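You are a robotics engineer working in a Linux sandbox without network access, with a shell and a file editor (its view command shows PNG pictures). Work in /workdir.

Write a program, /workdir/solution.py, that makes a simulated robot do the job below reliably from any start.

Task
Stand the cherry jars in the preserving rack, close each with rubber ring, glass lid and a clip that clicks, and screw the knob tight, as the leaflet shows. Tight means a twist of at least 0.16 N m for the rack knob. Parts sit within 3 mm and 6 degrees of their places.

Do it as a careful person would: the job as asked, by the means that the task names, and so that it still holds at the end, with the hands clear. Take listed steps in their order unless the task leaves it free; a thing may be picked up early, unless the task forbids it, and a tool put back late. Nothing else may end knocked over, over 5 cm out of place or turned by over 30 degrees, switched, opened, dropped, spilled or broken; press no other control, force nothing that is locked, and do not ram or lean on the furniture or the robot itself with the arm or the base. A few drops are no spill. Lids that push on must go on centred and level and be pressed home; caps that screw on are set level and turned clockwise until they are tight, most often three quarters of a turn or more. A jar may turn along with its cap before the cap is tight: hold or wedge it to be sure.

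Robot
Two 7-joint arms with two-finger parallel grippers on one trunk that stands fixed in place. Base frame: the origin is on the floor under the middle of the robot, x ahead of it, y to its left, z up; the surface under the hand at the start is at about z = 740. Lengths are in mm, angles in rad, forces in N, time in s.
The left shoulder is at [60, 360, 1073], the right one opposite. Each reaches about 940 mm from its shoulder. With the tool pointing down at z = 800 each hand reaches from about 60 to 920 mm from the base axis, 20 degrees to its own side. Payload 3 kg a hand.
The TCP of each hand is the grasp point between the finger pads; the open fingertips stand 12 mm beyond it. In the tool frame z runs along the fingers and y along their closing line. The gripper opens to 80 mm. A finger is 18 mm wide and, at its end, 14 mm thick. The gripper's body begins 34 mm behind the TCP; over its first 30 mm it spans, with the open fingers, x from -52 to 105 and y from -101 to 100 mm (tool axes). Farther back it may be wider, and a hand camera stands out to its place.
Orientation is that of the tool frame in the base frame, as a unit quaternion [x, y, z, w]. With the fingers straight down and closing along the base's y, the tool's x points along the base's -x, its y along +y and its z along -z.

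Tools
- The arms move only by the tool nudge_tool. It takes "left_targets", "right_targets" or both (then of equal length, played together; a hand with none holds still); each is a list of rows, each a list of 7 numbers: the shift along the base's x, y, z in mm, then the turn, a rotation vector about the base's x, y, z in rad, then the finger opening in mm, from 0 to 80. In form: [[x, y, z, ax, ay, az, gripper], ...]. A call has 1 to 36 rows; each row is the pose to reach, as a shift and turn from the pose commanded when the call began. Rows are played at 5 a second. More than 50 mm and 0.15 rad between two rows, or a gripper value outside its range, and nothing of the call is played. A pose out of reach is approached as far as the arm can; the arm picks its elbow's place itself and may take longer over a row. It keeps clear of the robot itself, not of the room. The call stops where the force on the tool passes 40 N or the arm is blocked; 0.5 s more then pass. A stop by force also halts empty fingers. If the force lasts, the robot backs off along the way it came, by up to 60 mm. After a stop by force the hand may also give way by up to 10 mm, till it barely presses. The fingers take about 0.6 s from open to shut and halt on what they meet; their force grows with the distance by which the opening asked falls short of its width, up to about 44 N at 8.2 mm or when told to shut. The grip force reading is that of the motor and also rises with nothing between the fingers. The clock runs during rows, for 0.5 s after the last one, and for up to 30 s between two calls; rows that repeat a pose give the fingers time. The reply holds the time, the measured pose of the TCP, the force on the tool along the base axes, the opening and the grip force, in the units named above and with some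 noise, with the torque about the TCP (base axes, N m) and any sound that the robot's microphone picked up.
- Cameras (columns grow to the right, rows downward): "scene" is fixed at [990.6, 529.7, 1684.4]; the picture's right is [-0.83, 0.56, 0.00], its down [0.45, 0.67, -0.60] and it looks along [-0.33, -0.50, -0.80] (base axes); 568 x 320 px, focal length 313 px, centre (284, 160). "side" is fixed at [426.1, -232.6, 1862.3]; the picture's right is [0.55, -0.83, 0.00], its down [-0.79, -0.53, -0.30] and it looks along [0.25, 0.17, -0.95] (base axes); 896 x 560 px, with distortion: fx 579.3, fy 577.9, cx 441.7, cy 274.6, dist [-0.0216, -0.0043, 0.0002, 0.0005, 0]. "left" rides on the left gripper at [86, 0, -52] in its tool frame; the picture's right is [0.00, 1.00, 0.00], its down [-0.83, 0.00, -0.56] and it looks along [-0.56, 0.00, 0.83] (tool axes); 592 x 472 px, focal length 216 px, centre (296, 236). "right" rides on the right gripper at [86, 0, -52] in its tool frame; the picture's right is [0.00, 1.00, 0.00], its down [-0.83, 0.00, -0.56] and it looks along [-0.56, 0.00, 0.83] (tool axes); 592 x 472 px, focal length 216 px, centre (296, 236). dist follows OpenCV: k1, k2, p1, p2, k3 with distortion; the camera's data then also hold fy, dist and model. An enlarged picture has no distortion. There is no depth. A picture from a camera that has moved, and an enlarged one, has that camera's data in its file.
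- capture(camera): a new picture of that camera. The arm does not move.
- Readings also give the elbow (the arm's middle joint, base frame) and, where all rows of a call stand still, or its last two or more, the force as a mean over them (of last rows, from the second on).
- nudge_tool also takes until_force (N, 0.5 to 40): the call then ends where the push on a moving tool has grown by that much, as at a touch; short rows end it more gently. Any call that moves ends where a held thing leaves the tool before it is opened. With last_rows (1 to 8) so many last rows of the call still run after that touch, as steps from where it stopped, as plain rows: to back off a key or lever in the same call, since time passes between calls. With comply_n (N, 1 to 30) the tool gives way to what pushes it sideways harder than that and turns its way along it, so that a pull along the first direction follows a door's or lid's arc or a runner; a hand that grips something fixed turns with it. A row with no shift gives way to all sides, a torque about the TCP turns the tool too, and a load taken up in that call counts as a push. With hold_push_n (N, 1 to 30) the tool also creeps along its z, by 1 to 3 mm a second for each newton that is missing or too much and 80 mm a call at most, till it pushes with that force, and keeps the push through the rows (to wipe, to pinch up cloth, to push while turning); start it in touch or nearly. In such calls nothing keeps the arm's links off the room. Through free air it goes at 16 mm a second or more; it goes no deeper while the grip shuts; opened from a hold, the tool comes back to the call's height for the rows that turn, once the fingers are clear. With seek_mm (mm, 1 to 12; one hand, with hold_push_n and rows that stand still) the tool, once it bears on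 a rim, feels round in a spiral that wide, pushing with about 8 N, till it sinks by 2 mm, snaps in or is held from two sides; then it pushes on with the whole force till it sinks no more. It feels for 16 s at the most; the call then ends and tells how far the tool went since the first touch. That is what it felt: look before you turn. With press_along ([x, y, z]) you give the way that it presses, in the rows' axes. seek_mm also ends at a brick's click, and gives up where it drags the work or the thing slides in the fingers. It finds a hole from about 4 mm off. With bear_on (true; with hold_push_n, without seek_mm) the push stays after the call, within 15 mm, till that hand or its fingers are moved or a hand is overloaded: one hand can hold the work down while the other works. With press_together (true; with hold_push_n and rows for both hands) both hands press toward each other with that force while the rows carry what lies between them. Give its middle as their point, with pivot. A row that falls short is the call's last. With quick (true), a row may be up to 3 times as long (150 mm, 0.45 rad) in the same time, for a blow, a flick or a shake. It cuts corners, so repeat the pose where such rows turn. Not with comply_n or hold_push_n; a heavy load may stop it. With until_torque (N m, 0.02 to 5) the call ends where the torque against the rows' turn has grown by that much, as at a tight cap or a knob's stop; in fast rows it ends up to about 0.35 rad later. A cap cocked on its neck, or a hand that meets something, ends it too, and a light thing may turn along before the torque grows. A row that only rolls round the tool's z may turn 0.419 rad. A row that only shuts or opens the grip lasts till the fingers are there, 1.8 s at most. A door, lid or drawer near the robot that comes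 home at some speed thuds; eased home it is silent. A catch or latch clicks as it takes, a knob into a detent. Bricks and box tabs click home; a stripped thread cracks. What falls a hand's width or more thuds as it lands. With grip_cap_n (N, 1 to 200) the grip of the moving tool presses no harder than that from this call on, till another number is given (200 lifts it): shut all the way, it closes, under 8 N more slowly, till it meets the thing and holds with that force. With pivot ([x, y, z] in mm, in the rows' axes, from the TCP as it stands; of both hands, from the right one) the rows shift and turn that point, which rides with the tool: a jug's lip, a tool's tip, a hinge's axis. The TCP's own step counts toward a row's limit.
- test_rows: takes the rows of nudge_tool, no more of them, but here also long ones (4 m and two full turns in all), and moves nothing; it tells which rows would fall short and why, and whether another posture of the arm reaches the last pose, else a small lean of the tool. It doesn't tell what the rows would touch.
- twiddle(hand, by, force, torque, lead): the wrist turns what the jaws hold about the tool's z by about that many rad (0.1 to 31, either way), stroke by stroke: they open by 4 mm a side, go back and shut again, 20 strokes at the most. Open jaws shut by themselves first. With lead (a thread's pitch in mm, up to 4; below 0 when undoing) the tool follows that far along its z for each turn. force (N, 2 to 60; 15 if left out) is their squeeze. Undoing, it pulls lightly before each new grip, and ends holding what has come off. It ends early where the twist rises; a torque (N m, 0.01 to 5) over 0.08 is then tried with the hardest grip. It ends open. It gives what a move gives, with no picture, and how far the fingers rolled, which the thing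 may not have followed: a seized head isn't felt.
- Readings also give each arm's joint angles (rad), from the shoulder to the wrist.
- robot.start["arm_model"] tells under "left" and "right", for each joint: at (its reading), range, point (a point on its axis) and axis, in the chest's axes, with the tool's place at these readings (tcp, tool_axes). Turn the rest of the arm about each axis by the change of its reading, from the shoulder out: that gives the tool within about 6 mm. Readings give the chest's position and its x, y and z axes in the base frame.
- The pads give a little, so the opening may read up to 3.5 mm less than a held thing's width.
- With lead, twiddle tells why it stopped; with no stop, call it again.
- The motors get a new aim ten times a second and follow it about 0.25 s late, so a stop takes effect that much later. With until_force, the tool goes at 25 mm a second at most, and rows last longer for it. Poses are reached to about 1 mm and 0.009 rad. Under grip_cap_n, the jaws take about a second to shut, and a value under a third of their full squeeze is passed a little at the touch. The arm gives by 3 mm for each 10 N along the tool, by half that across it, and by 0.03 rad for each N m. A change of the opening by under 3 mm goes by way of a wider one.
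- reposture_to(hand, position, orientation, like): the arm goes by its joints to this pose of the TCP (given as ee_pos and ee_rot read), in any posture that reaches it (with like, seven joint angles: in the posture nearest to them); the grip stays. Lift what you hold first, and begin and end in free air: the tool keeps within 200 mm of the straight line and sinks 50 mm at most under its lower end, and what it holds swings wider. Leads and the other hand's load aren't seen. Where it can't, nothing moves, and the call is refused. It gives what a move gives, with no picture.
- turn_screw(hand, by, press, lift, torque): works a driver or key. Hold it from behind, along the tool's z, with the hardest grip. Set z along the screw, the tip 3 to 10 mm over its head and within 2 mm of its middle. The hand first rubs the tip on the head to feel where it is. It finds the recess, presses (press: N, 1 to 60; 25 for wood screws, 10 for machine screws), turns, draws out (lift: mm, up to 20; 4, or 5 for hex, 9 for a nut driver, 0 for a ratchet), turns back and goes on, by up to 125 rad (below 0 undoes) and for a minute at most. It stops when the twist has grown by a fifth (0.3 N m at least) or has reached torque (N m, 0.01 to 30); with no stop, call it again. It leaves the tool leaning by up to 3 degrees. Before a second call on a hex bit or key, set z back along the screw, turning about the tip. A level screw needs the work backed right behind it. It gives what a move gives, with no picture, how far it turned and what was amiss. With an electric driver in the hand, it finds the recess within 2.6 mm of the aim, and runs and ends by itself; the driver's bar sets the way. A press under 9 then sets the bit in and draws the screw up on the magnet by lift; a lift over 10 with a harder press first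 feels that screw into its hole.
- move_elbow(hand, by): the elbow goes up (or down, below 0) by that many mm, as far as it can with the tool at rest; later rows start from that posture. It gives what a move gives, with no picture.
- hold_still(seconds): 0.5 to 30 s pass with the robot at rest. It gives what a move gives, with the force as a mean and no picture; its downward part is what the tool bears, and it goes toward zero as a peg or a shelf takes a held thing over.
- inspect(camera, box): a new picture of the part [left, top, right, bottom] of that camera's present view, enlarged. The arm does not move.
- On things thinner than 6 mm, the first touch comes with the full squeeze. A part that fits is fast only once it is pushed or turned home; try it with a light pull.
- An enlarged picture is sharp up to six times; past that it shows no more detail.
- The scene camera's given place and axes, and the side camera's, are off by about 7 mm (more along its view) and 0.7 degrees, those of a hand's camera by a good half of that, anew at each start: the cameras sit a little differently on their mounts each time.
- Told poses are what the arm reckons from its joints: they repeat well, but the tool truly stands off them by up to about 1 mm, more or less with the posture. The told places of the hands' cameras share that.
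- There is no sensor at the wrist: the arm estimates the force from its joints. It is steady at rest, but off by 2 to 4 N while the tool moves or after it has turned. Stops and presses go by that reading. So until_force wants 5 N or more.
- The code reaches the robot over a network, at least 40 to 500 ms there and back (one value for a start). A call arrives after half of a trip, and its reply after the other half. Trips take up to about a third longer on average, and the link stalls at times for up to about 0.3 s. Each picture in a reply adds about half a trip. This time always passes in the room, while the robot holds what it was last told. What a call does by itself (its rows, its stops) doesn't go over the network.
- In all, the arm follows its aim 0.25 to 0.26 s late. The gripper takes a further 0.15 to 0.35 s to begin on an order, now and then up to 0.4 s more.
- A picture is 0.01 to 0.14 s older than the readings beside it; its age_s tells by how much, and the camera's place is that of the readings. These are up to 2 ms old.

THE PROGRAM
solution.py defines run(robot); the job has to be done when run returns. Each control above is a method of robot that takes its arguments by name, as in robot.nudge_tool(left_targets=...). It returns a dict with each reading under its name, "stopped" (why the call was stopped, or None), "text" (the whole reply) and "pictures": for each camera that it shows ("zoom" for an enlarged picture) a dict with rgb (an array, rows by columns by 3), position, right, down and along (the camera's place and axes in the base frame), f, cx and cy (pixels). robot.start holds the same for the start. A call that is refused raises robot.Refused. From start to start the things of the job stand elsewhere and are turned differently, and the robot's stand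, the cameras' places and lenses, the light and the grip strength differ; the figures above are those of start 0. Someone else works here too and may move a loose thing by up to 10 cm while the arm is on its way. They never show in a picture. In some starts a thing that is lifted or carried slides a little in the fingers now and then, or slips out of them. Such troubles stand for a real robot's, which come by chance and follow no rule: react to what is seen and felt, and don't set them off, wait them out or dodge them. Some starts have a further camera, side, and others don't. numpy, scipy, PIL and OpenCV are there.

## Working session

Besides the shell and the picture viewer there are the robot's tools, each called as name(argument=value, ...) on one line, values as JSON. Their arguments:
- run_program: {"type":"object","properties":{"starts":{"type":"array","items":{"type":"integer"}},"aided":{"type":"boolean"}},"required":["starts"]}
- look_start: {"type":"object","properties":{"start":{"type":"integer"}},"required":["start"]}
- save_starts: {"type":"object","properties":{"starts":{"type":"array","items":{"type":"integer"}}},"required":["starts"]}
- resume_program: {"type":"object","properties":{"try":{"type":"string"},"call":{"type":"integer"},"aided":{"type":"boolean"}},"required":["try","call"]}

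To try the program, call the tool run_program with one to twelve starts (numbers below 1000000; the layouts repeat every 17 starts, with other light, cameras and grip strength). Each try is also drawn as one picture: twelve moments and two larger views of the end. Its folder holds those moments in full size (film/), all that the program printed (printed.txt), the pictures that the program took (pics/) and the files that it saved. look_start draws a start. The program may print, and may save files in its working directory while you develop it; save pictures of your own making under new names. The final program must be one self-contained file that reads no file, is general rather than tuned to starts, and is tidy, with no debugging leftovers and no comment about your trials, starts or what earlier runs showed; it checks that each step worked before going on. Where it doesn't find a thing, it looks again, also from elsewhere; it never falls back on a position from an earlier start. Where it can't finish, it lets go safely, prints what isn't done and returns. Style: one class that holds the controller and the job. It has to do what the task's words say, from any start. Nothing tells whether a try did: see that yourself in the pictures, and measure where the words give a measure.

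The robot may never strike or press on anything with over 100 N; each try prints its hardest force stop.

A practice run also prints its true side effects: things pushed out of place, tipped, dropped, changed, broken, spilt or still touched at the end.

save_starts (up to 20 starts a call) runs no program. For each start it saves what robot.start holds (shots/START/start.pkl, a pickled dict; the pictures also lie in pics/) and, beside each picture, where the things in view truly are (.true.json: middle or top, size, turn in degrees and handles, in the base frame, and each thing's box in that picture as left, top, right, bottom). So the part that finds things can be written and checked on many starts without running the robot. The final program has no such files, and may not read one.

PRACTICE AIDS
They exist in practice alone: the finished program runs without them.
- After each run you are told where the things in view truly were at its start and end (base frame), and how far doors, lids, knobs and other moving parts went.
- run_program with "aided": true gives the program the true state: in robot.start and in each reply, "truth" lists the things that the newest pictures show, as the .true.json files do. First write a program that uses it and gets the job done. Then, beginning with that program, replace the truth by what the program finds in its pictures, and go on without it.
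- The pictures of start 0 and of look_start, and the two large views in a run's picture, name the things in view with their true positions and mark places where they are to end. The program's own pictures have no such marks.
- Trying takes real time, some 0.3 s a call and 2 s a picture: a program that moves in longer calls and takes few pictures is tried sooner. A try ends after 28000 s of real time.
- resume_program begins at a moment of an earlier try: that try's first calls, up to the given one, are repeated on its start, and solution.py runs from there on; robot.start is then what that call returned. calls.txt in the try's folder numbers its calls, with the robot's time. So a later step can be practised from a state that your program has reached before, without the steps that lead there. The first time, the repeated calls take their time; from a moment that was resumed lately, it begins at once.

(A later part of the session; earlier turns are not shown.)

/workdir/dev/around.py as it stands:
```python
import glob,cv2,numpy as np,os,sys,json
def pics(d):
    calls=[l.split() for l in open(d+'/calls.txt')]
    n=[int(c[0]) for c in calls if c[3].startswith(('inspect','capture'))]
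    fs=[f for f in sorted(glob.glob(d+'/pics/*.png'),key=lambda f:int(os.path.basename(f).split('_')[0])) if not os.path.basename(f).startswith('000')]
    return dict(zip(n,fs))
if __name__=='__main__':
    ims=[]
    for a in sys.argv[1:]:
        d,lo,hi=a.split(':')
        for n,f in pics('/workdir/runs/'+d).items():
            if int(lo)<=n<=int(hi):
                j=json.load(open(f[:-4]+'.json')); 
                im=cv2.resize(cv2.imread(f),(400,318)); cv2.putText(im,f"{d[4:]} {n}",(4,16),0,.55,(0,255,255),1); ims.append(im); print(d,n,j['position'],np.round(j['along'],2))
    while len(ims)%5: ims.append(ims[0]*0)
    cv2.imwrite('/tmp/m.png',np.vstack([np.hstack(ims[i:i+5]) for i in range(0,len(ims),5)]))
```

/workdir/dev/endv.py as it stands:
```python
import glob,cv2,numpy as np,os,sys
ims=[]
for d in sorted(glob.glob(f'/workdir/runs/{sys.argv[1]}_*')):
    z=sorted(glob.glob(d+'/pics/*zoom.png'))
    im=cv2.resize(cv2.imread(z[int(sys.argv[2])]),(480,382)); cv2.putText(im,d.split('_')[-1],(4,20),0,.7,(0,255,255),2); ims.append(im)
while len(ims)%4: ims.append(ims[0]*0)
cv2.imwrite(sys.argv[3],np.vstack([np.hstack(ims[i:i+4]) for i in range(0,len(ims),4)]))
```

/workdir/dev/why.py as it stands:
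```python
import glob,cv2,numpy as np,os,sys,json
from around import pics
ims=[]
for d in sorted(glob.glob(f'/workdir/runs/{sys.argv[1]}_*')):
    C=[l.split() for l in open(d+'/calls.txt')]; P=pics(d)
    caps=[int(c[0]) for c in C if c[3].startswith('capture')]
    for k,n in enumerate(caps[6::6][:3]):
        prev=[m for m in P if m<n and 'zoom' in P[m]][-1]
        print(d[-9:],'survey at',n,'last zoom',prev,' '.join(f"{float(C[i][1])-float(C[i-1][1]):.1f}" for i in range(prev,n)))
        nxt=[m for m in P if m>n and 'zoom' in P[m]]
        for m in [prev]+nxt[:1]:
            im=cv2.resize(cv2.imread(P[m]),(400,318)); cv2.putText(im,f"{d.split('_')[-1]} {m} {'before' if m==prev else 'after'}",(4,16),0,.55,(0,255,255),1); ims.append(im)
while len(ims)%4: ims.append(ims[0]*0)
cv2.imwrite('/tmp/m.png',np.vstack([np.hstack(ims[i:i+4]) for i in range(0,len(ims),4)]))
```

run_program(starts=[97,100,104,105,107,109,111,113,115,116,153,171])

```text
start 97: the program ran to its end; ended at 944 s after 355 calls; force stops 0; side effects: none; picture: runs/030_start97/film.png
truly, at the start (base frame, mm): preserving rack middle [621.0, 39.0, 813.0], turned -89.0 degrees; small cherry jar middle [779.0, 153.0, 780.0], turned -7.0 degrees; rubber jar ring middle [472.0, -173.0, 757.0], turned -7.0 degrees; glass jar lid middle [709.0, -128.0, 746.0], turned 9.0 degrees; small cherry jar middle [680.0, 343.0, 780.0], turned 110.0 degrees; rubber jar ring middle [476.0, -246.0, 757.0], turned 13.0 degrees; glass jar lid middle [733.0, -238.0, 746.0], turned 4.0 degrees; small cherry jar middle [456.0, 132.0, 780.0], turned 165.0 degrees; rubber jar ring middle [480.0, -322.0, 757.0], turned 8.0 degrees; glass jar lid middle [581.0, -128.0, 746.0], turned -110.0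 degrees; small cherry jar middle [661.0, 217.0, 780.0], turned -88.0 degrees; rubber jar ring middle [484.0, -398.0, 757.0], turned -12.0 degrees; glass jar lid middle [675.0, -314.0, 746.0], turned 90.0 degrees; spring clip middle [526.0, 530.0, 761.0], turned 134.0 degrees; spring clip middle [594.0, 205.0, 761.0], turned -58.0 degrees; spring clip middle [474.0, 291.0, 761.0], turned 126.0 degrees
truly, at the end (base frame, mm): preserving rack middle [621.0, 38.0, 813.0], turned -89.0 degrees; small cherry jar middle [668.0, -7.0, 784.0], turned -6.0 degrees; rubber jar ring middle [578.0, 79.0, 817.0], turned -33.0 degrees; glass jar lid middle [577.0, -9.0, 825.0], turned 29.0 degrees; small cherry jar middle [666.0, 85.0, 784.0], turned -8.0 degrees; rubber jar ring middle [581.0, -6.0, 817.0], turned 34.0 degrees; glass jar lid middle [668.0, -6.0, 825.0], turned -6.0 degrees; small cherry jar middle [574.0, 82.0, 784.0], turned -164.0 degrees; rubber jar ring middle [670.0, 88.0, 817.0], turned 32.0 degrees; glass jar lid middle [574.0, 82.0, 825.0], turned -154.0 degrees; small cherry jar middle [577.0, -9.0, 784.0], turned -126.0 degrees; rubber jar ring middle [664.0, -4.0, 817.0], turned 148.0 degrees; glass jar lid middle [667.0, 85.0, 825.0], turned 91.0 degrees; spring clip middle [668.0, -7.0, 826.0], turned 90.0 degrees; spring clip middle [577.0, -9.0, 826.0], turned -89.0 degrees; spring clip middle [574.0, 82.0, 826.0], turned 91.0 degrees

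start 100: the program ran to its end; ended at 1089 s after 371 calls; force stops 0; side effects: none; picture: runs/030_start100/film.png
truly, at the start (base frame, mm): preserving rack middle [495.0, 69.0, 813.0], turned -82.0 degrees; small cherry jar middle [614.0, 337.0, 780.0], turned 97.0 degrees; rubber jar ring middle [377.0, -125.0, 757.0], turned -9.0 degrees; glass jar lid middle [632.0, -153.0, 746.0], turned 15.0 degrees; small cherry jar middle [715.0, 289.0, 780.0], turned 98.0 degrees; rubber jar ring middle [379.0, -198.0, 757.0], turned 11.0 degrees; glass jar lid middle [523.0, -361.0, 746.0], turned 30.0 degrees; small cherry jar middle [445.0, 257.0, 780.0], turned -120.0 degrees; rubber jar ring middle [380.0, -273.0, 757.0], turned 6.0 degrees; glass jar lid middle [684.0, 21.0, 746.0], turned -110.0 degrees; small cherry jar middle [668.0, 179.0, 780.0], turned -159.0 degrees; rubber jar ring middle [382.0, -350.0, 757.0], turned -14.0 degrees; glass jar lid middle [513.0, -135.0, 746.0], turned -136.0 degrees; spring clip middle [381.0, 451.0, 761.0], turned 97.0 degrees; spring clip middle [424.0, 349.0, 761.0], turned 91.0 degrees; spring clip middle [341.0, 252.0, 761.0], turned 128.0 degrees
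truly, at the end (base frame, mm): preserving rack middle [495.0, 68.0, 813.0], turned -82.0 degrees; small cherry jar middle [547.0, 29.0, 784.0], turned 105.0 degrees; rubber jar ring middle [552.0, 27.0, 817.0], turned -26.0 degrees; glass jar lid middle [534.0, 120.0, 825.0], turned 2.0 degrees; small cherry jar middle [457.0, 16.0, 784.0], turned 115.0 degrees; rubber jar ring middle [538.0, 123.0, 817.0], turned 38.0 degrees; glass jar lid middle [547.0, 28.0, 825.0], turned 38.0 degrees; small cherry jar middle [444.0, 107.0, 784.0], turned -92.0 degrees; rubber jar ring middle [461.0, 19.0, 817.0], turned 42.0 degrees; glass jar lid middle [444.0, 106.0, 825.0], turned -132.0 degrees; small cherry jar middle [534.0, 120.0, 784.0], turned 107.0 degrees; rubber jar ring middle [448.0, 105.0, 817.0], turned -27.0 degrees; glass jar lid middle [458.0, 15.0, 825.0], turned -157.0 degrees; spring clip middle [534.0, 120.0, 826.0], turned 98.0 degrees; spring clip middle [547.0, 29.0, 826.0], turned 98.0 degrees; spring clip middle [444.0, 107.0, 826.0], turned 98.0 degrees

start 104: the program ran to its end; ended at 1045 s after 405 calls; force stops 0; side effects: none; picture: runs/030_start104/film.png
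truly, at the start (base frame, mm): preserving rack middle [449.0, -79.0, 813.0], turned 77.0 degrees; small cherry jar middle [672.0, 86.0, 780.0], turned 60.0 degrees; rubber jar ring middle [435.0, -299.0, 757.0], turned -8.0 degrees; glass jar lid middle [571.0, -384.0, 746.0], turned 105.0 degrees; small cherry jar middle [393.0, 387.0, 780.0], turned -120.0 degrees; rubber jar ring middle [438.0, -373.0, 757.0], turned 12.0 degrees; glass jar lid middle [756.0, -424.0, 746.0], turned 137.0 degrees; small cherry jar middle [721.0, -88.0, 780.0], turned -99.0 degrees; rubber jar ring middle [440.0, -448.0, 757.0], turned 7.0 degrees; glass jar lid middle [624.0, -222.0, 746.0], turned -83.0 degrees; small cherry jar middle [489.0, 104.0, 780.0], turned 65.0 degrees; rubber jar ring middle [443.0, -524.0, 757.0], turned -13.0 degrees; glass jar lid middle [636.0, -469.0, 746.0], turned -96.0 degrees; spring clip middle [622.0, -10.0, 761.0], turned -5.0 degrees; spring clip middle [472.0, 291.0, 761.0], turned 117.0 degrees; spring clip middle [715.0, 195.0, 761.0], turned 26.0 degrees
truly, at the end (base frame, mm): preserving rack middle [449.0, -80.0, 813.0], turned 77.0 degrees; small cherry jar middle [394.0, -114.0, 784.0], turned 62.0 degrees; rubber jar ring middle [390.0, -111.0, 817.0], turned 133.0 degrees; glass jar lid middle [482.0, -134.0, 825.0], turned -178.0 degrees; small cherry jar middle [483.0, -135.0, 784.0], turned 137.0 degrees; rubber jar ring middle [487.0, -133.0, 817.0], turned 21.0 degrees; glass jar lid middle [413.0, -25.0, 825.0], turned -136.0 degrees; small cherry jar middle [503.0, -45.0, 784.0], turned -42.0 degrees; rubber jar ring middle [417.0, -22.0, 817.0], turned 18.0 degrees; glass jar lid middle [393.0, -114.0, 825.0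], turned -22.0 degrees; small cherry jar middle [413.0, -25.0, 784.0], turned 83.0 degrees; rubber jar ring middle [499.0, -42.0, 817.0], turned 134.0 degrees; glass jar lid middle [502.0, -45.0, 825.0], turned -10.0 degrees; spring clip middle [394.0, -114.0, 826.0], turned -102.0 degrees; spring clip middle [413.0, -25.0, 826.0], turned 78.0 degrees; spring clip middle [503.0, -45.0, 826.0], turned 77.0 degrees

start 105: the program ran to its end; ended at 1192 s after 429 calls; force stops 0; side effects: none; picture: runs/030_start105/film.png
truly, at the start (base frame, mm): preserving rack middle [581.0, 3.0, 813.0], turned -93.0 degrees; small cherry jar middle [527.0, 185.0, 780.0], turned 39.0 degrees; rubber jar ring middle [424.0, -135.0, 757.0], turned -10.0 degrees; glass jar lid middle [574.0, -285.0, 746.0], turned 85.0 degrees; small cherry jar middle [679.0, 221.0, 780.0], turned -164.0 degrees; rubber jar ring middle [423.0, -209.0, 757.0], turned 10.0 degrees; glass jar lid middle [754.0, -146.0, 746.0], turned -10.0 degrees; small cherry jar middle [741.0, 26.0, 780.0], turned 60.0 degrees; rubber jar ring middle [423.0, -284.0, 757.0], turned 5.0 degrees; glass jar lid middle [519.0, -444.0, 746.0], turned -27.0 degrees; small cherry jar middle [411.0, 501.0, 780.0], turned 56.0 degrees; rubber jar ring middle [422.0, -360.0, 757.0], turned -15.0 degrees; glass jar lid middle [716.0, -260.0, 746.0], turned -38.0 degrees; spring clip middle [386.0, 20.0, 761.0], turned -92.0 degrees; spring clip middle [447.0, 185.0, 761.0], turned -101.0 degrees; spring clip middle [702.0, 383.0, 761.0], turned -18.0 degrees
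truly, at the end (base frame, mm): preserving rack middle [581.0, 4.0, 813.0], turned -93.0 degrees; small cherry jar middle [630.0, 47.0, 784.0], turned -35.0 degrees; rubber jar ring middle [536.0, -43.0, 817.0], turned -36.0 degrees; glass jar lid middle [538.0, 54.0, 825.0], turned 71.0 degrees; small cherry jar middle [624.0, -44.0, 784.0], turned -158.0 degrees; rubber jar ring middle [628.0, -41.0, 817.0], turned 29.0 degrees; glass jar lid middle [533.0, -40.0, 825.0], turned -33.0 degrees; small cherry jar middle [538.0, 53.0, 784.0], turned 86.0 degrees; rubber jar ring middle [542.0, 56.0, 817.0], turned 27.0 degrees; glass jar lid middle [630.0, 47.0, 825.0], turned 70.0 degrees; small cherry jar middle [532.0, -40.0, 784.0], turned 110.0 degrees; rubber jar ring middle [627.0, 51.0, 817.0], turned 140.0 degrees; glass jar lid middle [625.0, -44.0, 825.0], turned -52.0 degrees; spring clip middle [532.0, -40.0, 826.0], turned -93.0 degrees; spring clip middle [538.0, 53.0, 826.0], turned -93.0 degrees; spring clip middle [630.0, 47.0, 826.0], turned -93.0 degrees

start 107: the program ran to its end; ended at 1196 s after 396 calls; force stops 0; side effects: none; picture: runs/030_start107/film.png
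truly, at the start (base frame, mm): preserving rack middle [523.0, 4.0, 813.0], turned -82.0 degrees; small cherry jar middle [591.0, 287.0, 780.0], turned -79.0 degrees; rubber jar ring middle [383.0, -174.0, 757.0], turned -15.0 degrees; glass jar lid middle [701.0, 55.0, 746.0], turned -35.0 degrees; small cherry jar middle [491.0, 421.0, 780.0], turned -19.0 degrees; rubber jar ring middle [377.0, -247.0, 757.0], turned 5.0 degrees; glass jar lid middle [484.0, -174.0, 746.0], turned -177.0 degrees; small cherry jar middle [427.0, 235.0, 780.0], turned 132.0 degrees; rubber jar ring middle [370.0, -322.0, 757.0], turned 0.0 degrees; glass jar lid middle [627.0, -246.0, 746.0], turned -141.0 degrees; small cherry jar middle [338.0, 315.0, 780.0], turned -99.0 degrees; rubber jar ring middle [363.0, -398.0, 757.0], turned -20.0 degrees; glass jar lid middle [568.0, -339.0, 746.0], turned -39.0 degrees; spring clip middle [613.0, 192.0, 761.0], turned -76.0 degrees; spring clip middle [456.0, 325.0, 761.0], turned 41.0 degrees; spring clip middle [633.0, 391.0, 761.0], turned -157.0 degrees
truly, at the end (base frame, mm): preserving rack middle [523.0, 3.0, 813.0], turned -83.0 degrees; small cherry jar middle [563.0, 55.0, 784.0], turned -142.0 degrees; rubber jar ring middle [475.0, 40.0, 817.0], turned -26.0 degrees; glass jar lid middle [471.0, 42.0, 825.0], turned -57.0 degrees; small cherry jar middle [575.0, -36.0, 784.0], turned -24.0 degrees; rubber jar ring middle [567.0, 59.0, 817.0], turned 41.0 degrees; glass jar lid middle [483.0, -48.0, 825.0], turned 151.0 degrees; small cherry jar middle [472.0, 42.0, 784.0], turned 76.0 degrees; rubber jar ring middle [487.0, -44.0, 817.0], turned 39.0 degrees; glass jar lid middle [575.0, -35.0, 825.0], turned -144.0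 degrees; small cherry jar middle [484.0, -48.0, 784.0], turned 177.0 degrees; rubber jar ring middle [572.0, -33.0, 817.0], turned 152.0 degrees; glass jar lid middle [563.0, 56.0, 825.0], turned -31.0 degrees; spring clip middle [472.0, 42.0, 826.0], turned -83.0 degrees; spring clip middle [563.0, 55.0, 826.0], turned 97.0 degrees; spring clip middle [484.0, -48.0, 826.0], turned -83.0 degrees

start 109: the program ran to its end; ended at 1084 s after 373 calls; force stops 0; side effects: none; picture: runs/030_start109/film.png
truly, at the start (base frame, mm): preserving rack middle [607.0, -101.0, 813.0], turned -91.0 degrees; small cherry jar middle [721.0, 235.0, 780.0], turned -119.0 degrees; rubber jar ring middle [517.0, -284.0, 757.0], turned -6.0 degrees; glass jar lid middle [627.0, -381.0, 746.0], turned -176.0 degrees; small cherry jar middle [741.0, 70.0, 780.0], turned 85.0 degrees; rubber jar ring middle [521.0, -357.0, 757.0], turned 14.0 degrees; glass jar lid middle [767.0, -423.0, 746.0], turned -97.0 degrees; small cherry jar middle [450.0, -63.0, 780.0], turned -171.0 degrees; rubber jar ring middle [526.0, -432.0, 757.0], turned 9.0 degrees; glass jar lid middle [662.0, -525.0, 746.0], turned -102.0 degrees; small cherry jar middle [595.0, 345.0, 780.0], turned 178.0 degrees; rubber jar ring middle [531.0, -508.0, 757.0], turned -11.0 degrees; glass jar lid middle [695.0, -279.0, 746.0], turned 117.0 degrees; spring clip middle [612.0, 211.0, 761.0], turned -60.0 degrees; spring clip middle [521.0, 86.0, 761.0], turned 21.0 degrees; spring clip middle [436.0, 294.0, 761.0], turned 41.0 degrees
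truly, at the end (base frame, mm): preserving rack middle [607.0, -101.0, 813.0], turned -91.0 degrees; small cherry jar middle [653.0, -56.0, 784.0], turned -110.0 degrees; rubber jar ring middle [558.0, -53.0, 817.0], turned 146.0 degrees; glass jar lid middle [652.0, -148.0, 825.0], turned -175.0 degrees; small cherry jar middle [562.0, -55.0, 784.0], turned 103.0 degrees; rubber jar ring middle [657.0, -54.0, 817.0], turned 34.0 degrees; glass jar lid middle [560.0, -147.0, 825.0], turned -87.0 degrees; small cherry jar middle [560.0, -147.0, 784.0], turned -132.0 degrees; rubber jar ring middle [564.0, -145.0, 817.0], turned 31.0 degrees; glass jar lid middle [653.0, -56.0, 825.0], turned -81.0 degrees; small cherry jar middle [652.0, -148.0, 784.0], turned 87.0 degrees; rubber jar ring middle [648.0, -146.0, 817.0], turned 144.0 degrees; glass jar lid middle [562.0, -55.0, 825.0], turned 46.0 degrees; spring clip middle [653.0, -56.0, 826.0], turned -91.0 degrees; spring clip middle [562.0, -55.0, 826.0], turned 89.0 degrees; spring clip middle [560.0, -147.0, 826.0], turned 89.0 degrees

start 111: the program ran to its end; ended at 1257 s after 465 calls; force stops 0; side effects: none; picture: runs/030_start111/film.png
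truly, at the start (base frame, mm): preserving rack middle [681.0, -92.0, 813.0], turned -91.0 degrees; small cherry jar middle [617.0, 272.0, 780.0], turned 26.0 degrees; rubber jar ring middle [568.0, -278.0, 757.0], turned -6.0 degrees; glass jar lid middle [832.0, -407.0, 746.0], turned 95.0 degrees; small cherry jar middle [700.0, 145.0, 780.0], turned -169.0 degrees; rubber jar ring middle [572.0, -351.0, 757.0], turned 14.0 degrees; glass jar lid middle [834.0, -180.0, 746.0], turned 90.0 degrees; small cherry jar middle [872.0, 133.0, 780.0], turned -56.0 degrees; rubber jar ring middle [577.0, -426.0, 757.0], turned 9.0 degrees; glass jar lid middle [729.0, -296.0, 746.0], turned -80.0 degrees; small cherry jar middle [518.0, -152.0, 780.0], turned 132.0 degrees; rubber jar ring middle [582.0, -503.0, 757.0], turned -11.0 degrees; glass jar lid middle [815.0, -571.0, 746.0], turned -160.0 degrees; spring clip middle [683.0, 64.0, 761.0], turned 17.0 degrees; spring clip middle [517.0, 135.0, 761.0], turned -114.0 degrees; spring clip middle [522.0, 301.0, 761.0], turned -178.0 degrees
truly, at the end (base frame, mm): preserving rack middle [681.0, -92.0, 813.0], turned -91.0 degrees; small cherry jar middle [729.0, -47.0, 784.0], turned -55.0 degrees; rubber jar ring middle [631.0, -134.0, 817.0], turned 146.0 degrees; glass jar lid middle [636.0, -45.0, 825.0], turned 94.0 degrees; small cherry jar middle [636.0, -46.0, 784.0], turned -142.0 degrees; rubber jar ring middle [732.0, -45.0, 817.0], turned 32.0 degrees; glass jar lid middle [728.0, -47.0, 825.0], turned 110.0 degrees; small cherry jar middle [635.0, -137.0, 784.0], turned -37.0 degrees; rubber jar ring middle [640.0, -43.0, 817.0], turned 28.0 degrees; glass jar lid middle [727.0, -139.0, 825.0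], turned -31.0 degrees; small cherry jar middle [727.0, -139.0, 784.0], turned 112.0 degrees; rubber jar ring middle [723.0, -136.0, 817.0], turned 152.0 degrees; glass jar lid middle [635.0, -137.0, 825.0], turned -47.0 degrees; spring clip middle [636.0, -46.0, 826.0], turned 88.0 degrees; spring clip middle [727.0, -139.0, 826.0], turned -91.0 degrees; spring clip middle [635.0, -137.0, 826.0], turned -92.0 degrees

start 113: the program ran to its end; ended at 1197 s after 410 calls; force stops 0; side effects: none; picture: runs/030_start113/film.png
truly, at the start (base frame, mm): preserving rack middle [658.0, -8.0, 813.0], turned 12.0 degrees; small cherry jar middle [718.0, 360.0, 780.0], turned 38.0 degrees; rubber jar ring middle [453.0, -228.0, 757.0], turned -5.0 degrees; glass jar lid middle [579.0, -508.0, 746.0], turned -76.0 degrees; small cherry jar middle [685.0, 257.0, 780.0], turned 103.0 degrees; rubber jar ring middle [459.0, -302.0, 757.0], turned 15.0 degrees; glass jar lid middle [715.0, -457.0, 746.0], turned 127.0 degrees; small cherry jar middle [547.0, 215.0, 780.0], turned 22.0 degrees; rubber jar ring middle [465.0, -377.0, 757.0], turned 10.0 degrees; glass jar lid middle [637.0, -190.0, 746.0], turned -6.0 degrees; small cherry jar middle [893.0, 121.0, 780.0], turned -13.0 degrees; rubber jar ring middle [471.0, -453.0, 757.0], turned -10.0 degrees; glass jar lid middle [572.0, -281.0, 746.0], turned 143.0 degrees; spring clip middle [500.0, 284.0, 761.0], turned 4.0 degrees; spring clip middle [456.0, 146.0, 761.0], turned 64.0 degrees; spring clip middle [439.0, -68.0, 761.0], turned -25.0 degrees
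truly, at the end (base frame, mm): preserving rack middle [658.0, -8.0, 813.0], turned 12.0 degrees; small cherry jar middle [712.0, -43.0, 784.0], turned 31.0 degrees; rubber jar ring middle [608.0, 25.0, 817.0], turned -22.0 degrees; glass jar lid middle [623.0, -62.0, 825.0], turned -45.0 degrees; small cherry jar middle [694.0, 46.0, 784.0], turned 35.0 degrees; rubber jar ring middle [626.0, -59.0, 817.0], turned 46.0 degrees; glass jar lid middle [693.0, 47.0, 825.0], turned 147.0 degrees; small cherry jar middle [623.0, -63.0, 784.0], turned 55.0 degrees; rubber jar ring middle [697.0, 49.0, 817.0], turned 43.0 degrees; glass jar lid middle [604.0, 27.0, 825.0], turned -45.0 degrees; small cherry jar middle [604.0, 27.0, 784.0], turned 60.0 degrees; rubber jar ring middle [708.0, -41.0, 817.0], turned 155.0 degrees; glass jar lid middle [712.0, -43.0, 825.0], turned 144.0 degrees; spring clip middle [604.0, 27.0, 826.0], turned 102.0 degrees; spring clip middle [694.0, 46.0, 826.0], turned 101.0 degrees; spring clip middle [623.0, -62.0, 826.0], turned 102.0 degrees

start 115: the program ran to its end; ended at 1065 s after 386 calls; force stops 0; side effects: none; picture: runs/030_start115/film.png
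truly, at the start (base frame, mm): preserving rack middle [673.0, -14.0, 813.0], turned -92.0 degrees; small cherry jar middle [749.0, 201.0, 780.0], turned -64.0 degrees; rubber jar ring middle [547.0, -203.0, 757.0], turned -16.0 degrees; glass jar lid middle [660.0, -275.0, 746.0], turned 63.0 degrees; small cherry jar middle [701.0, 321.0, 780.0], turned 150.0 degrees; rubber jar ring middle [540.0, -276.0, 757.0], turned 4.0 degrees; glass jar lid middle [751.0, -218.0, 746.0], turned -65.0 degrees; small cherry jar middle [653.0, 151.0, 780.0], turned -53.0 degrees; rubber jar ring middle [532.0, -351.0, 757.0], turned -1.0 degrees; glass jar lid middle [649.0, -166.0, 746.0], turned -91.0 degrees; small cherry jar middle [543.0, 189.0, 780.0], turned 91.0 degrees; rubber jar ring middle [524.0, -427.0, 757.0], turned -21.0 degrees; glass jar lid middle [787.0, -399.0, 746.0], turned 14.0 degrees; spring clip middle [584.0, 319.0, 761.0], turned 14.0 degrees; spring clip middle [500.0, 114.0, 761.0], turned 46.0 degrees; spring clip middle [501.0, 39.0, 761.0], turned 170.0 degrees
truly, at the end (base frame, mm): preserving rack middle [673.0, -14.0, 813.0], turned -92.0 degrees; small cherry jar middle [721.0, 31.0, 784.0], turned -46.0 degrees; rubber jar ring middle [634.0, 31.0, 817.0], turned -36.0 degrees; glass jar lid middle [718.0, -60.0, 825.0], turned 49.0 degrees; small cherry jar middle [718.0, -61.0, 784.0], turned 56.0 degrees; rubber jar ring middle [722.0, -59.0, 817.0], turned 30.0 degrees; glass jar lid middle [721.0, 32.0, 825.0], turned -78.0 degrees; small cherry jar middle [626.0, -58.0, 784.0], turned -5.0 degrees; rubber jar ring middle [725.0, 34.0, 817.0], turned 29.0 degrees; glass jar lid middle [627.0, -58.0, 825.0], turned -153.0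 degrees; small cherry jar middle [630.0, 33.0, 784.0], turned 69.0 degrees; rubber jar ring middle [623.0, -55.0, 817.0], turned 142.0 degrees; glass jar lid middle [630.0, 34.0, 825.0], turned 12.0 degrees; spring clip middle [718.0, -61.0, 826.0], turned 88.0 degrees; spring clip middle [630.0, 33.0, 826.0], turned 88.0 degrees; spring clip middle [626.0, -58.0, 826.0], turned 88.0 degrees

start 116: the program ran to its end; ended at 1261 s after 429 calls; force stops 0; side effects: none; picture: runs/030_start116/film.png
truly, at the start (base frame, mm): preserving rack middle [534.0, 23.0, 813.0], turned 15.0 degrees; small cherry jar middle [349.0, 170.0, 780.0], turned -74.0 degrees; rubber jar ring middle [371.0, -232.0, 757.0], turned -9.0 degrees; glass jar lid middle [650.0, -162.0, 746.0], turned -55.0 degrees; small cherry jar middle [650.0, 208.0, 780.0], turned -101.0 degrees; rubber jar ring middle [372.0, -305.0, 757.0], turned 11.0 degrees; glass jar lid middle [495.0, -194.0, 746.0], turned 87.0 degrees; small cherry jar middle [340.0, 75.0, 780.0], turned 68.0 degrees; rubber jar ring middle [374.0, -380.0, 757.0], turned 6.0 degrees; glass jar lid middle [607.0, -282.0, 746.0], turned 180.0 degrees; small cherry jar middle [471.0, 340.0, 780.0], turned -164.0 degrees; rubber jar ring middle [375.0, -457.0, 757.0], turned -14.0 degrees; glass jar lid middle [473.0, -388.0, 746.0], turned -113.0 degrees; spring clip middle [446.0, 181.0, 761.0], turned -159.0 degrees; spring clip middle [472.0, 252.0, 761.0], turned -54.0 degrees; spring clip middle [339.0, 474.0, 761.0], turned 120.0 degrees
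truly, at the end (base frame, mm): preserving rack middle [501.0, -40.0, 813.0], turned 15.0 degrees; small cherry jar middle [468.0, -96.0, 784.0], turned 0.0 degrees; rubber jar ring middle [450.0, -9.0, 817.0], turned -17.0 degrees; glass jar lid middle [557.0, -72.0, 825.0], turned -49.0 degrees; small cherry jar middle [534.0, 15.0, 784.0], turned -176.0 degrees; rubber jar ring middle [471.0, -92.0, 817.0], turned 48.0 degrees; glass jar lid middle [445.0, -8.0, 825.0], turned 43.0 degrees; small cherry jar middle [445.0, -8.0, 784.0], turned 44.0 degrees; rubber jar ring middle [537.0, 19.0, 817.0], turned 48.0 degrees; glass jar lid middle [534.0, 16.0, 825.0], turned 171.0 degrees; small cherry jar middle [557.0, -73.0, 784.0], turned 92.0 degrees; rubber jar ring middle [552.0, -70.0, 817.0], turned 159.0 degrees; glass jar lid middle [469.0, -96.0, 825.0], turned -119.0 degrees; spring clip middle [468.0, -96.0, 826.0], turned -75.0 degrees; spring clip middle [445.0, -8.0, 826.0], turned -74.0 degrees; spring clip middle [557.0, -73.0, 826.0], turned 106.0 degrees

start 153: the program ran to its end; ended at 1121 s after 429 calls; force stops 0; side effects: none; picture: runs/030_start153/film.png
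truly, at the start (base frame, mm): preserving rack middle [697.0, 10.0, 813.0], turned -91.0 degrees; small cherry jar middle [534.0, 75.0, 780.0], turned -2.0 degrees; rubber jar ring middle [554.0, -222.0, 757.0], turned -13.0 degrees; glass jar lid middle [883.0, -150.0, 746.0], turned -10.0 degrees; small cherry jar middle [774.0, 397.0, 780.0], turned 148.0 degrees; rubber jar ring middle [550.0, -296.0, 757.0], turned 7.0 degrees; glass jar lid middle [666.0, -482.0, 746.0], turned -80.0 degrees; small cherry jar middle [627.0, 491.0, 780.0], turned 169.0 degrees; rubber jar ring middle [545.0, -371.0, 757.0], turned 2.0 degrees; glass jar lid middle [846.0, -319.0, 746.0], turned 149.0 degrees; small cherry jar middle [817.0, 266.0, 780.0], turned 169.0 degrees; rubber jar ring middle [541.0, -447.0, 757.0], turned -18.0 degrees; glass jar lid middle [688.0, -305.0, 746.0], turned -59.0 degrees; spring clip middle [529.0, -57.0, 761.0], turned 132.0 degrees; spring clip middle [713.0, 189.0, 761.0], turned -170.0 degrees; spring clip middle [841.0, 158.0, 761.0], turned -120.0 degrees
truly, at the end (base frame, mm): preserving rack middle [697.0, 10.0, 813.0], turned -92.0 degrees; small cherry jar middle [649.0, -34.0, 784.0], turned 26.0 degrees; rubber jar ring middle [749.0, 51.0, 817.0], turned -34.0 degrees; glass jar lid middle [745.0, 54.0, 825.0], turned 8.0 degrees; small cherry jar middle [742.0, -37.0, 784.0], turned 66.0 degrees; rubber jar ring middle [745.0, -35.0, 817.0], turned 31.0 degrees; glass jar lid middle [742.0, -37.0, 825.0], turned -73.0 degrees; small cherry jar middle [745.0, 54.0, 784.0], turned 152.0 degrees; rubber jar ring middle [653.0, -32.0, 817.0], turned 30.0 degrees; glass jar lid middle [648.0, -34.0, 825.0], turned 148.0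 degrees; small cherry jar middle [653.0, 58.0, 784.0], turned 177.0 degrees; rubber jar ring middle [649.0, 62.0, 817.0], turned 143.0 degrees; glass jar lid middle [652.0, 59.0, 825.0], turned -70.0 degrees; spring clip middle [649.0, -34.0, 826.0], turned 89.0 degrees; spring clip middle [653.0, 58.0, 826.0], turned -91.0 degrees; spring clip middle [745.0, 54.0, 826.0], turned -91.0 degrees

start 171: the program ran to its end; ended at 1220 s after 458 calls; force stops 0; side effects: none; picture: runs/030_start171/film.png
truly, at the start (base frame, mm): preserving rack middle [804.0, -71.0, 813.0], turned -67.0 degrees; small cherry jar middle [908.0, 297.0, 780.0], turned 97.0 degrees; rubber jar ring middle [565.0, -188.0, 757.0], turned -11.0 degrees; glass jar lid middle [897.0, -365.0, 746.0], turned 165.0 degrees; small cherry jar middle [644.0, 128.0, 780.0], turned -180.0 degrees; rubber jar ring middle [563.0, -261.0, 757.0], turned 9.0 degrees; glass jar lid middle [873.0, -271.0, 746.0], turned 49.0 degrees; small cherry jar middle [695.0, 306.0, 780.0], turned 77.0 degrees; rubber jar ring middle [562.0, -337.0, 757.0], turned 4.0 degrees; glass jar lid middle [622.0, 9.0, 746.0], turned -13.0 degrees; small cherry jar middle [592.0, 226.0, 780.0], turned -130.0 degrees; rubber jar ring middle [560.0, -413.0, 757.0], turned -16.0 degrees; glass jar lid middle [727.0, -301.0, 746.0], turned -67.0 degrees; spring clip middle [512.0, 287.0, 761.0], turned 127.0 degrees; spring clip middle [853.0, 201.0, 761.0], turned -74.0 degrees; spring clip middle [612.0, 395.0, 761.0], turned 83.0 degrees
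truly, at the end (base frame, mm): preserving rack middle [736.0, -82.0, 813.0], turned -67.0 degrees; small cherry jar middle [713.0, -142.0, 784.0], turned 60.0 degrees; rubber jar ring middle [681.0, -60.0, 817.0], turned -9.0 degrees; glass jar lid middle [676.0, -59.0, 825.0], turned -150.0 degrees; small cherry jar middle [797.0, -105.0, 784.0], turned 134.0 degrees; rubber jar ring middle [795.0, -109.0, 817.0], turned -121.0 degrees; glass jar lid middle [713.0, -141.0, 825.0], turned 74.0 degrees; small cherry jar middle [676.0, -58.0, 784.0], turned 111.0 degrees; rubber jar ring middle [759.0, -25.0, 817.0], turned -124.0 degrees; glass jar lid middle [761.0, -21.0, 825.0], turned 22.0 degrees; small cherry jar middle [761.0, -21.0, 784.0], turned 133.0 degrees; rubber jar ring middle [718.0, -142.0, 817.0], turned -10.0 degrees; glass jar lid middle [797.0, -105.0, 825.0], turned -42.0 degrees; spring clip middle [797.0, -105.0, 826.0], turned 115.0 degrees; spring clip middle [713.0, -142.0, 826.0], turned -65.0 degrees; spring clip middle [761.0, -21.0, 826.0], turned 115.0 degrees
```

```bash
cd /workdir/runs; for d in 030_start*; do echo $d caps $(grep -c capture $d/calls.txt) tw $(grep -c twiddle $d/calls.txt) printed $(wc -c < $d/printed.txt); done
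python3 - <<'E'
import glob
for d in sorted(glob.glob('/workdir/runs/030_*')):
    L=[l.split() for l in open(d+'/calls.txt')]
    runs=[];n=0
    for l in L:
        if l[3].startswith('nudge'): n+=1
        else:
            if n>=11: runs.append((l[0],n))
            n=0
    if runs: print(d.split('/')[-1],runs)
E
cd ../dev; python3 endv.py 030 -1 /tmp/e1.png; python3 why.py 030; cmp ../solution.py core_v9.py && echo same
```

```text
030_start100 caps 12 tw 3 printed 0
030_start104 caps 18 tw 3 printed 0
030_start105 caps 18 tw 3 printed 0
030_start107 caps 18 tw 3 printed 0
030_start109 caps 12 tw 3 printed 0
030_start111 caps 18 tw 3 printed 0
030_start113 caps 12 tw 3 printed 0
030_start115 caps 6 tw 3 printed 0
030_start116 caps 12 tw 3 printed 0
030_start153 caps 12 tw 3 printed 0
030_start171 caps 6 tw 3 printed 0
030_start97 caps 6 tw 3 printed 0
030_start111 [('95', 19)]
030_start171 [('43', 13)]
_start100 survey at 71 last zoom 68 3.1 2.8 0.5
_start104 survey at 108 last zoom 105 2.5 3.1 0.1
_start104 survey at 121 last zoom 105 2.5 3.1 0.1 2.1 0.1 2.1 0.0 3.2 1.8 0.1 2.0 0.1 2.2 0.0 10.7 0.0
_start105 survey at 51 last zoom 48 4.5 3.1 0.3
_start105 survey at 129 last zoom 126 2.8 3.1 0.3
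_start107 survey at 69 last zoom 66 2.9 3.7 0.5
_start107 survey at 106 last zoom 103 3.1 4.6 0.5
_start109 survey at 248 last zoom 245 2.7 2.8 0.4
_start111 survey at 243 last zoom 234 1.6 1.1 3.0 2.7 2.4 2.2 1.5 2.4 0.2
_start111 survey at 324 last zoom 315 1.6 1.2 2.9 2.2 2.1 1.2 1.7 2.8 0.2
_start113 survey at 352 last zoom 349 3.8 2.6 0.3
_start116 survey at 62 last zoom 56 3.5 2.9 2.1 2.1 3.3 0.4
_start153 survey at 46 last zoom 43 2.6 2.1 0.1
same
```

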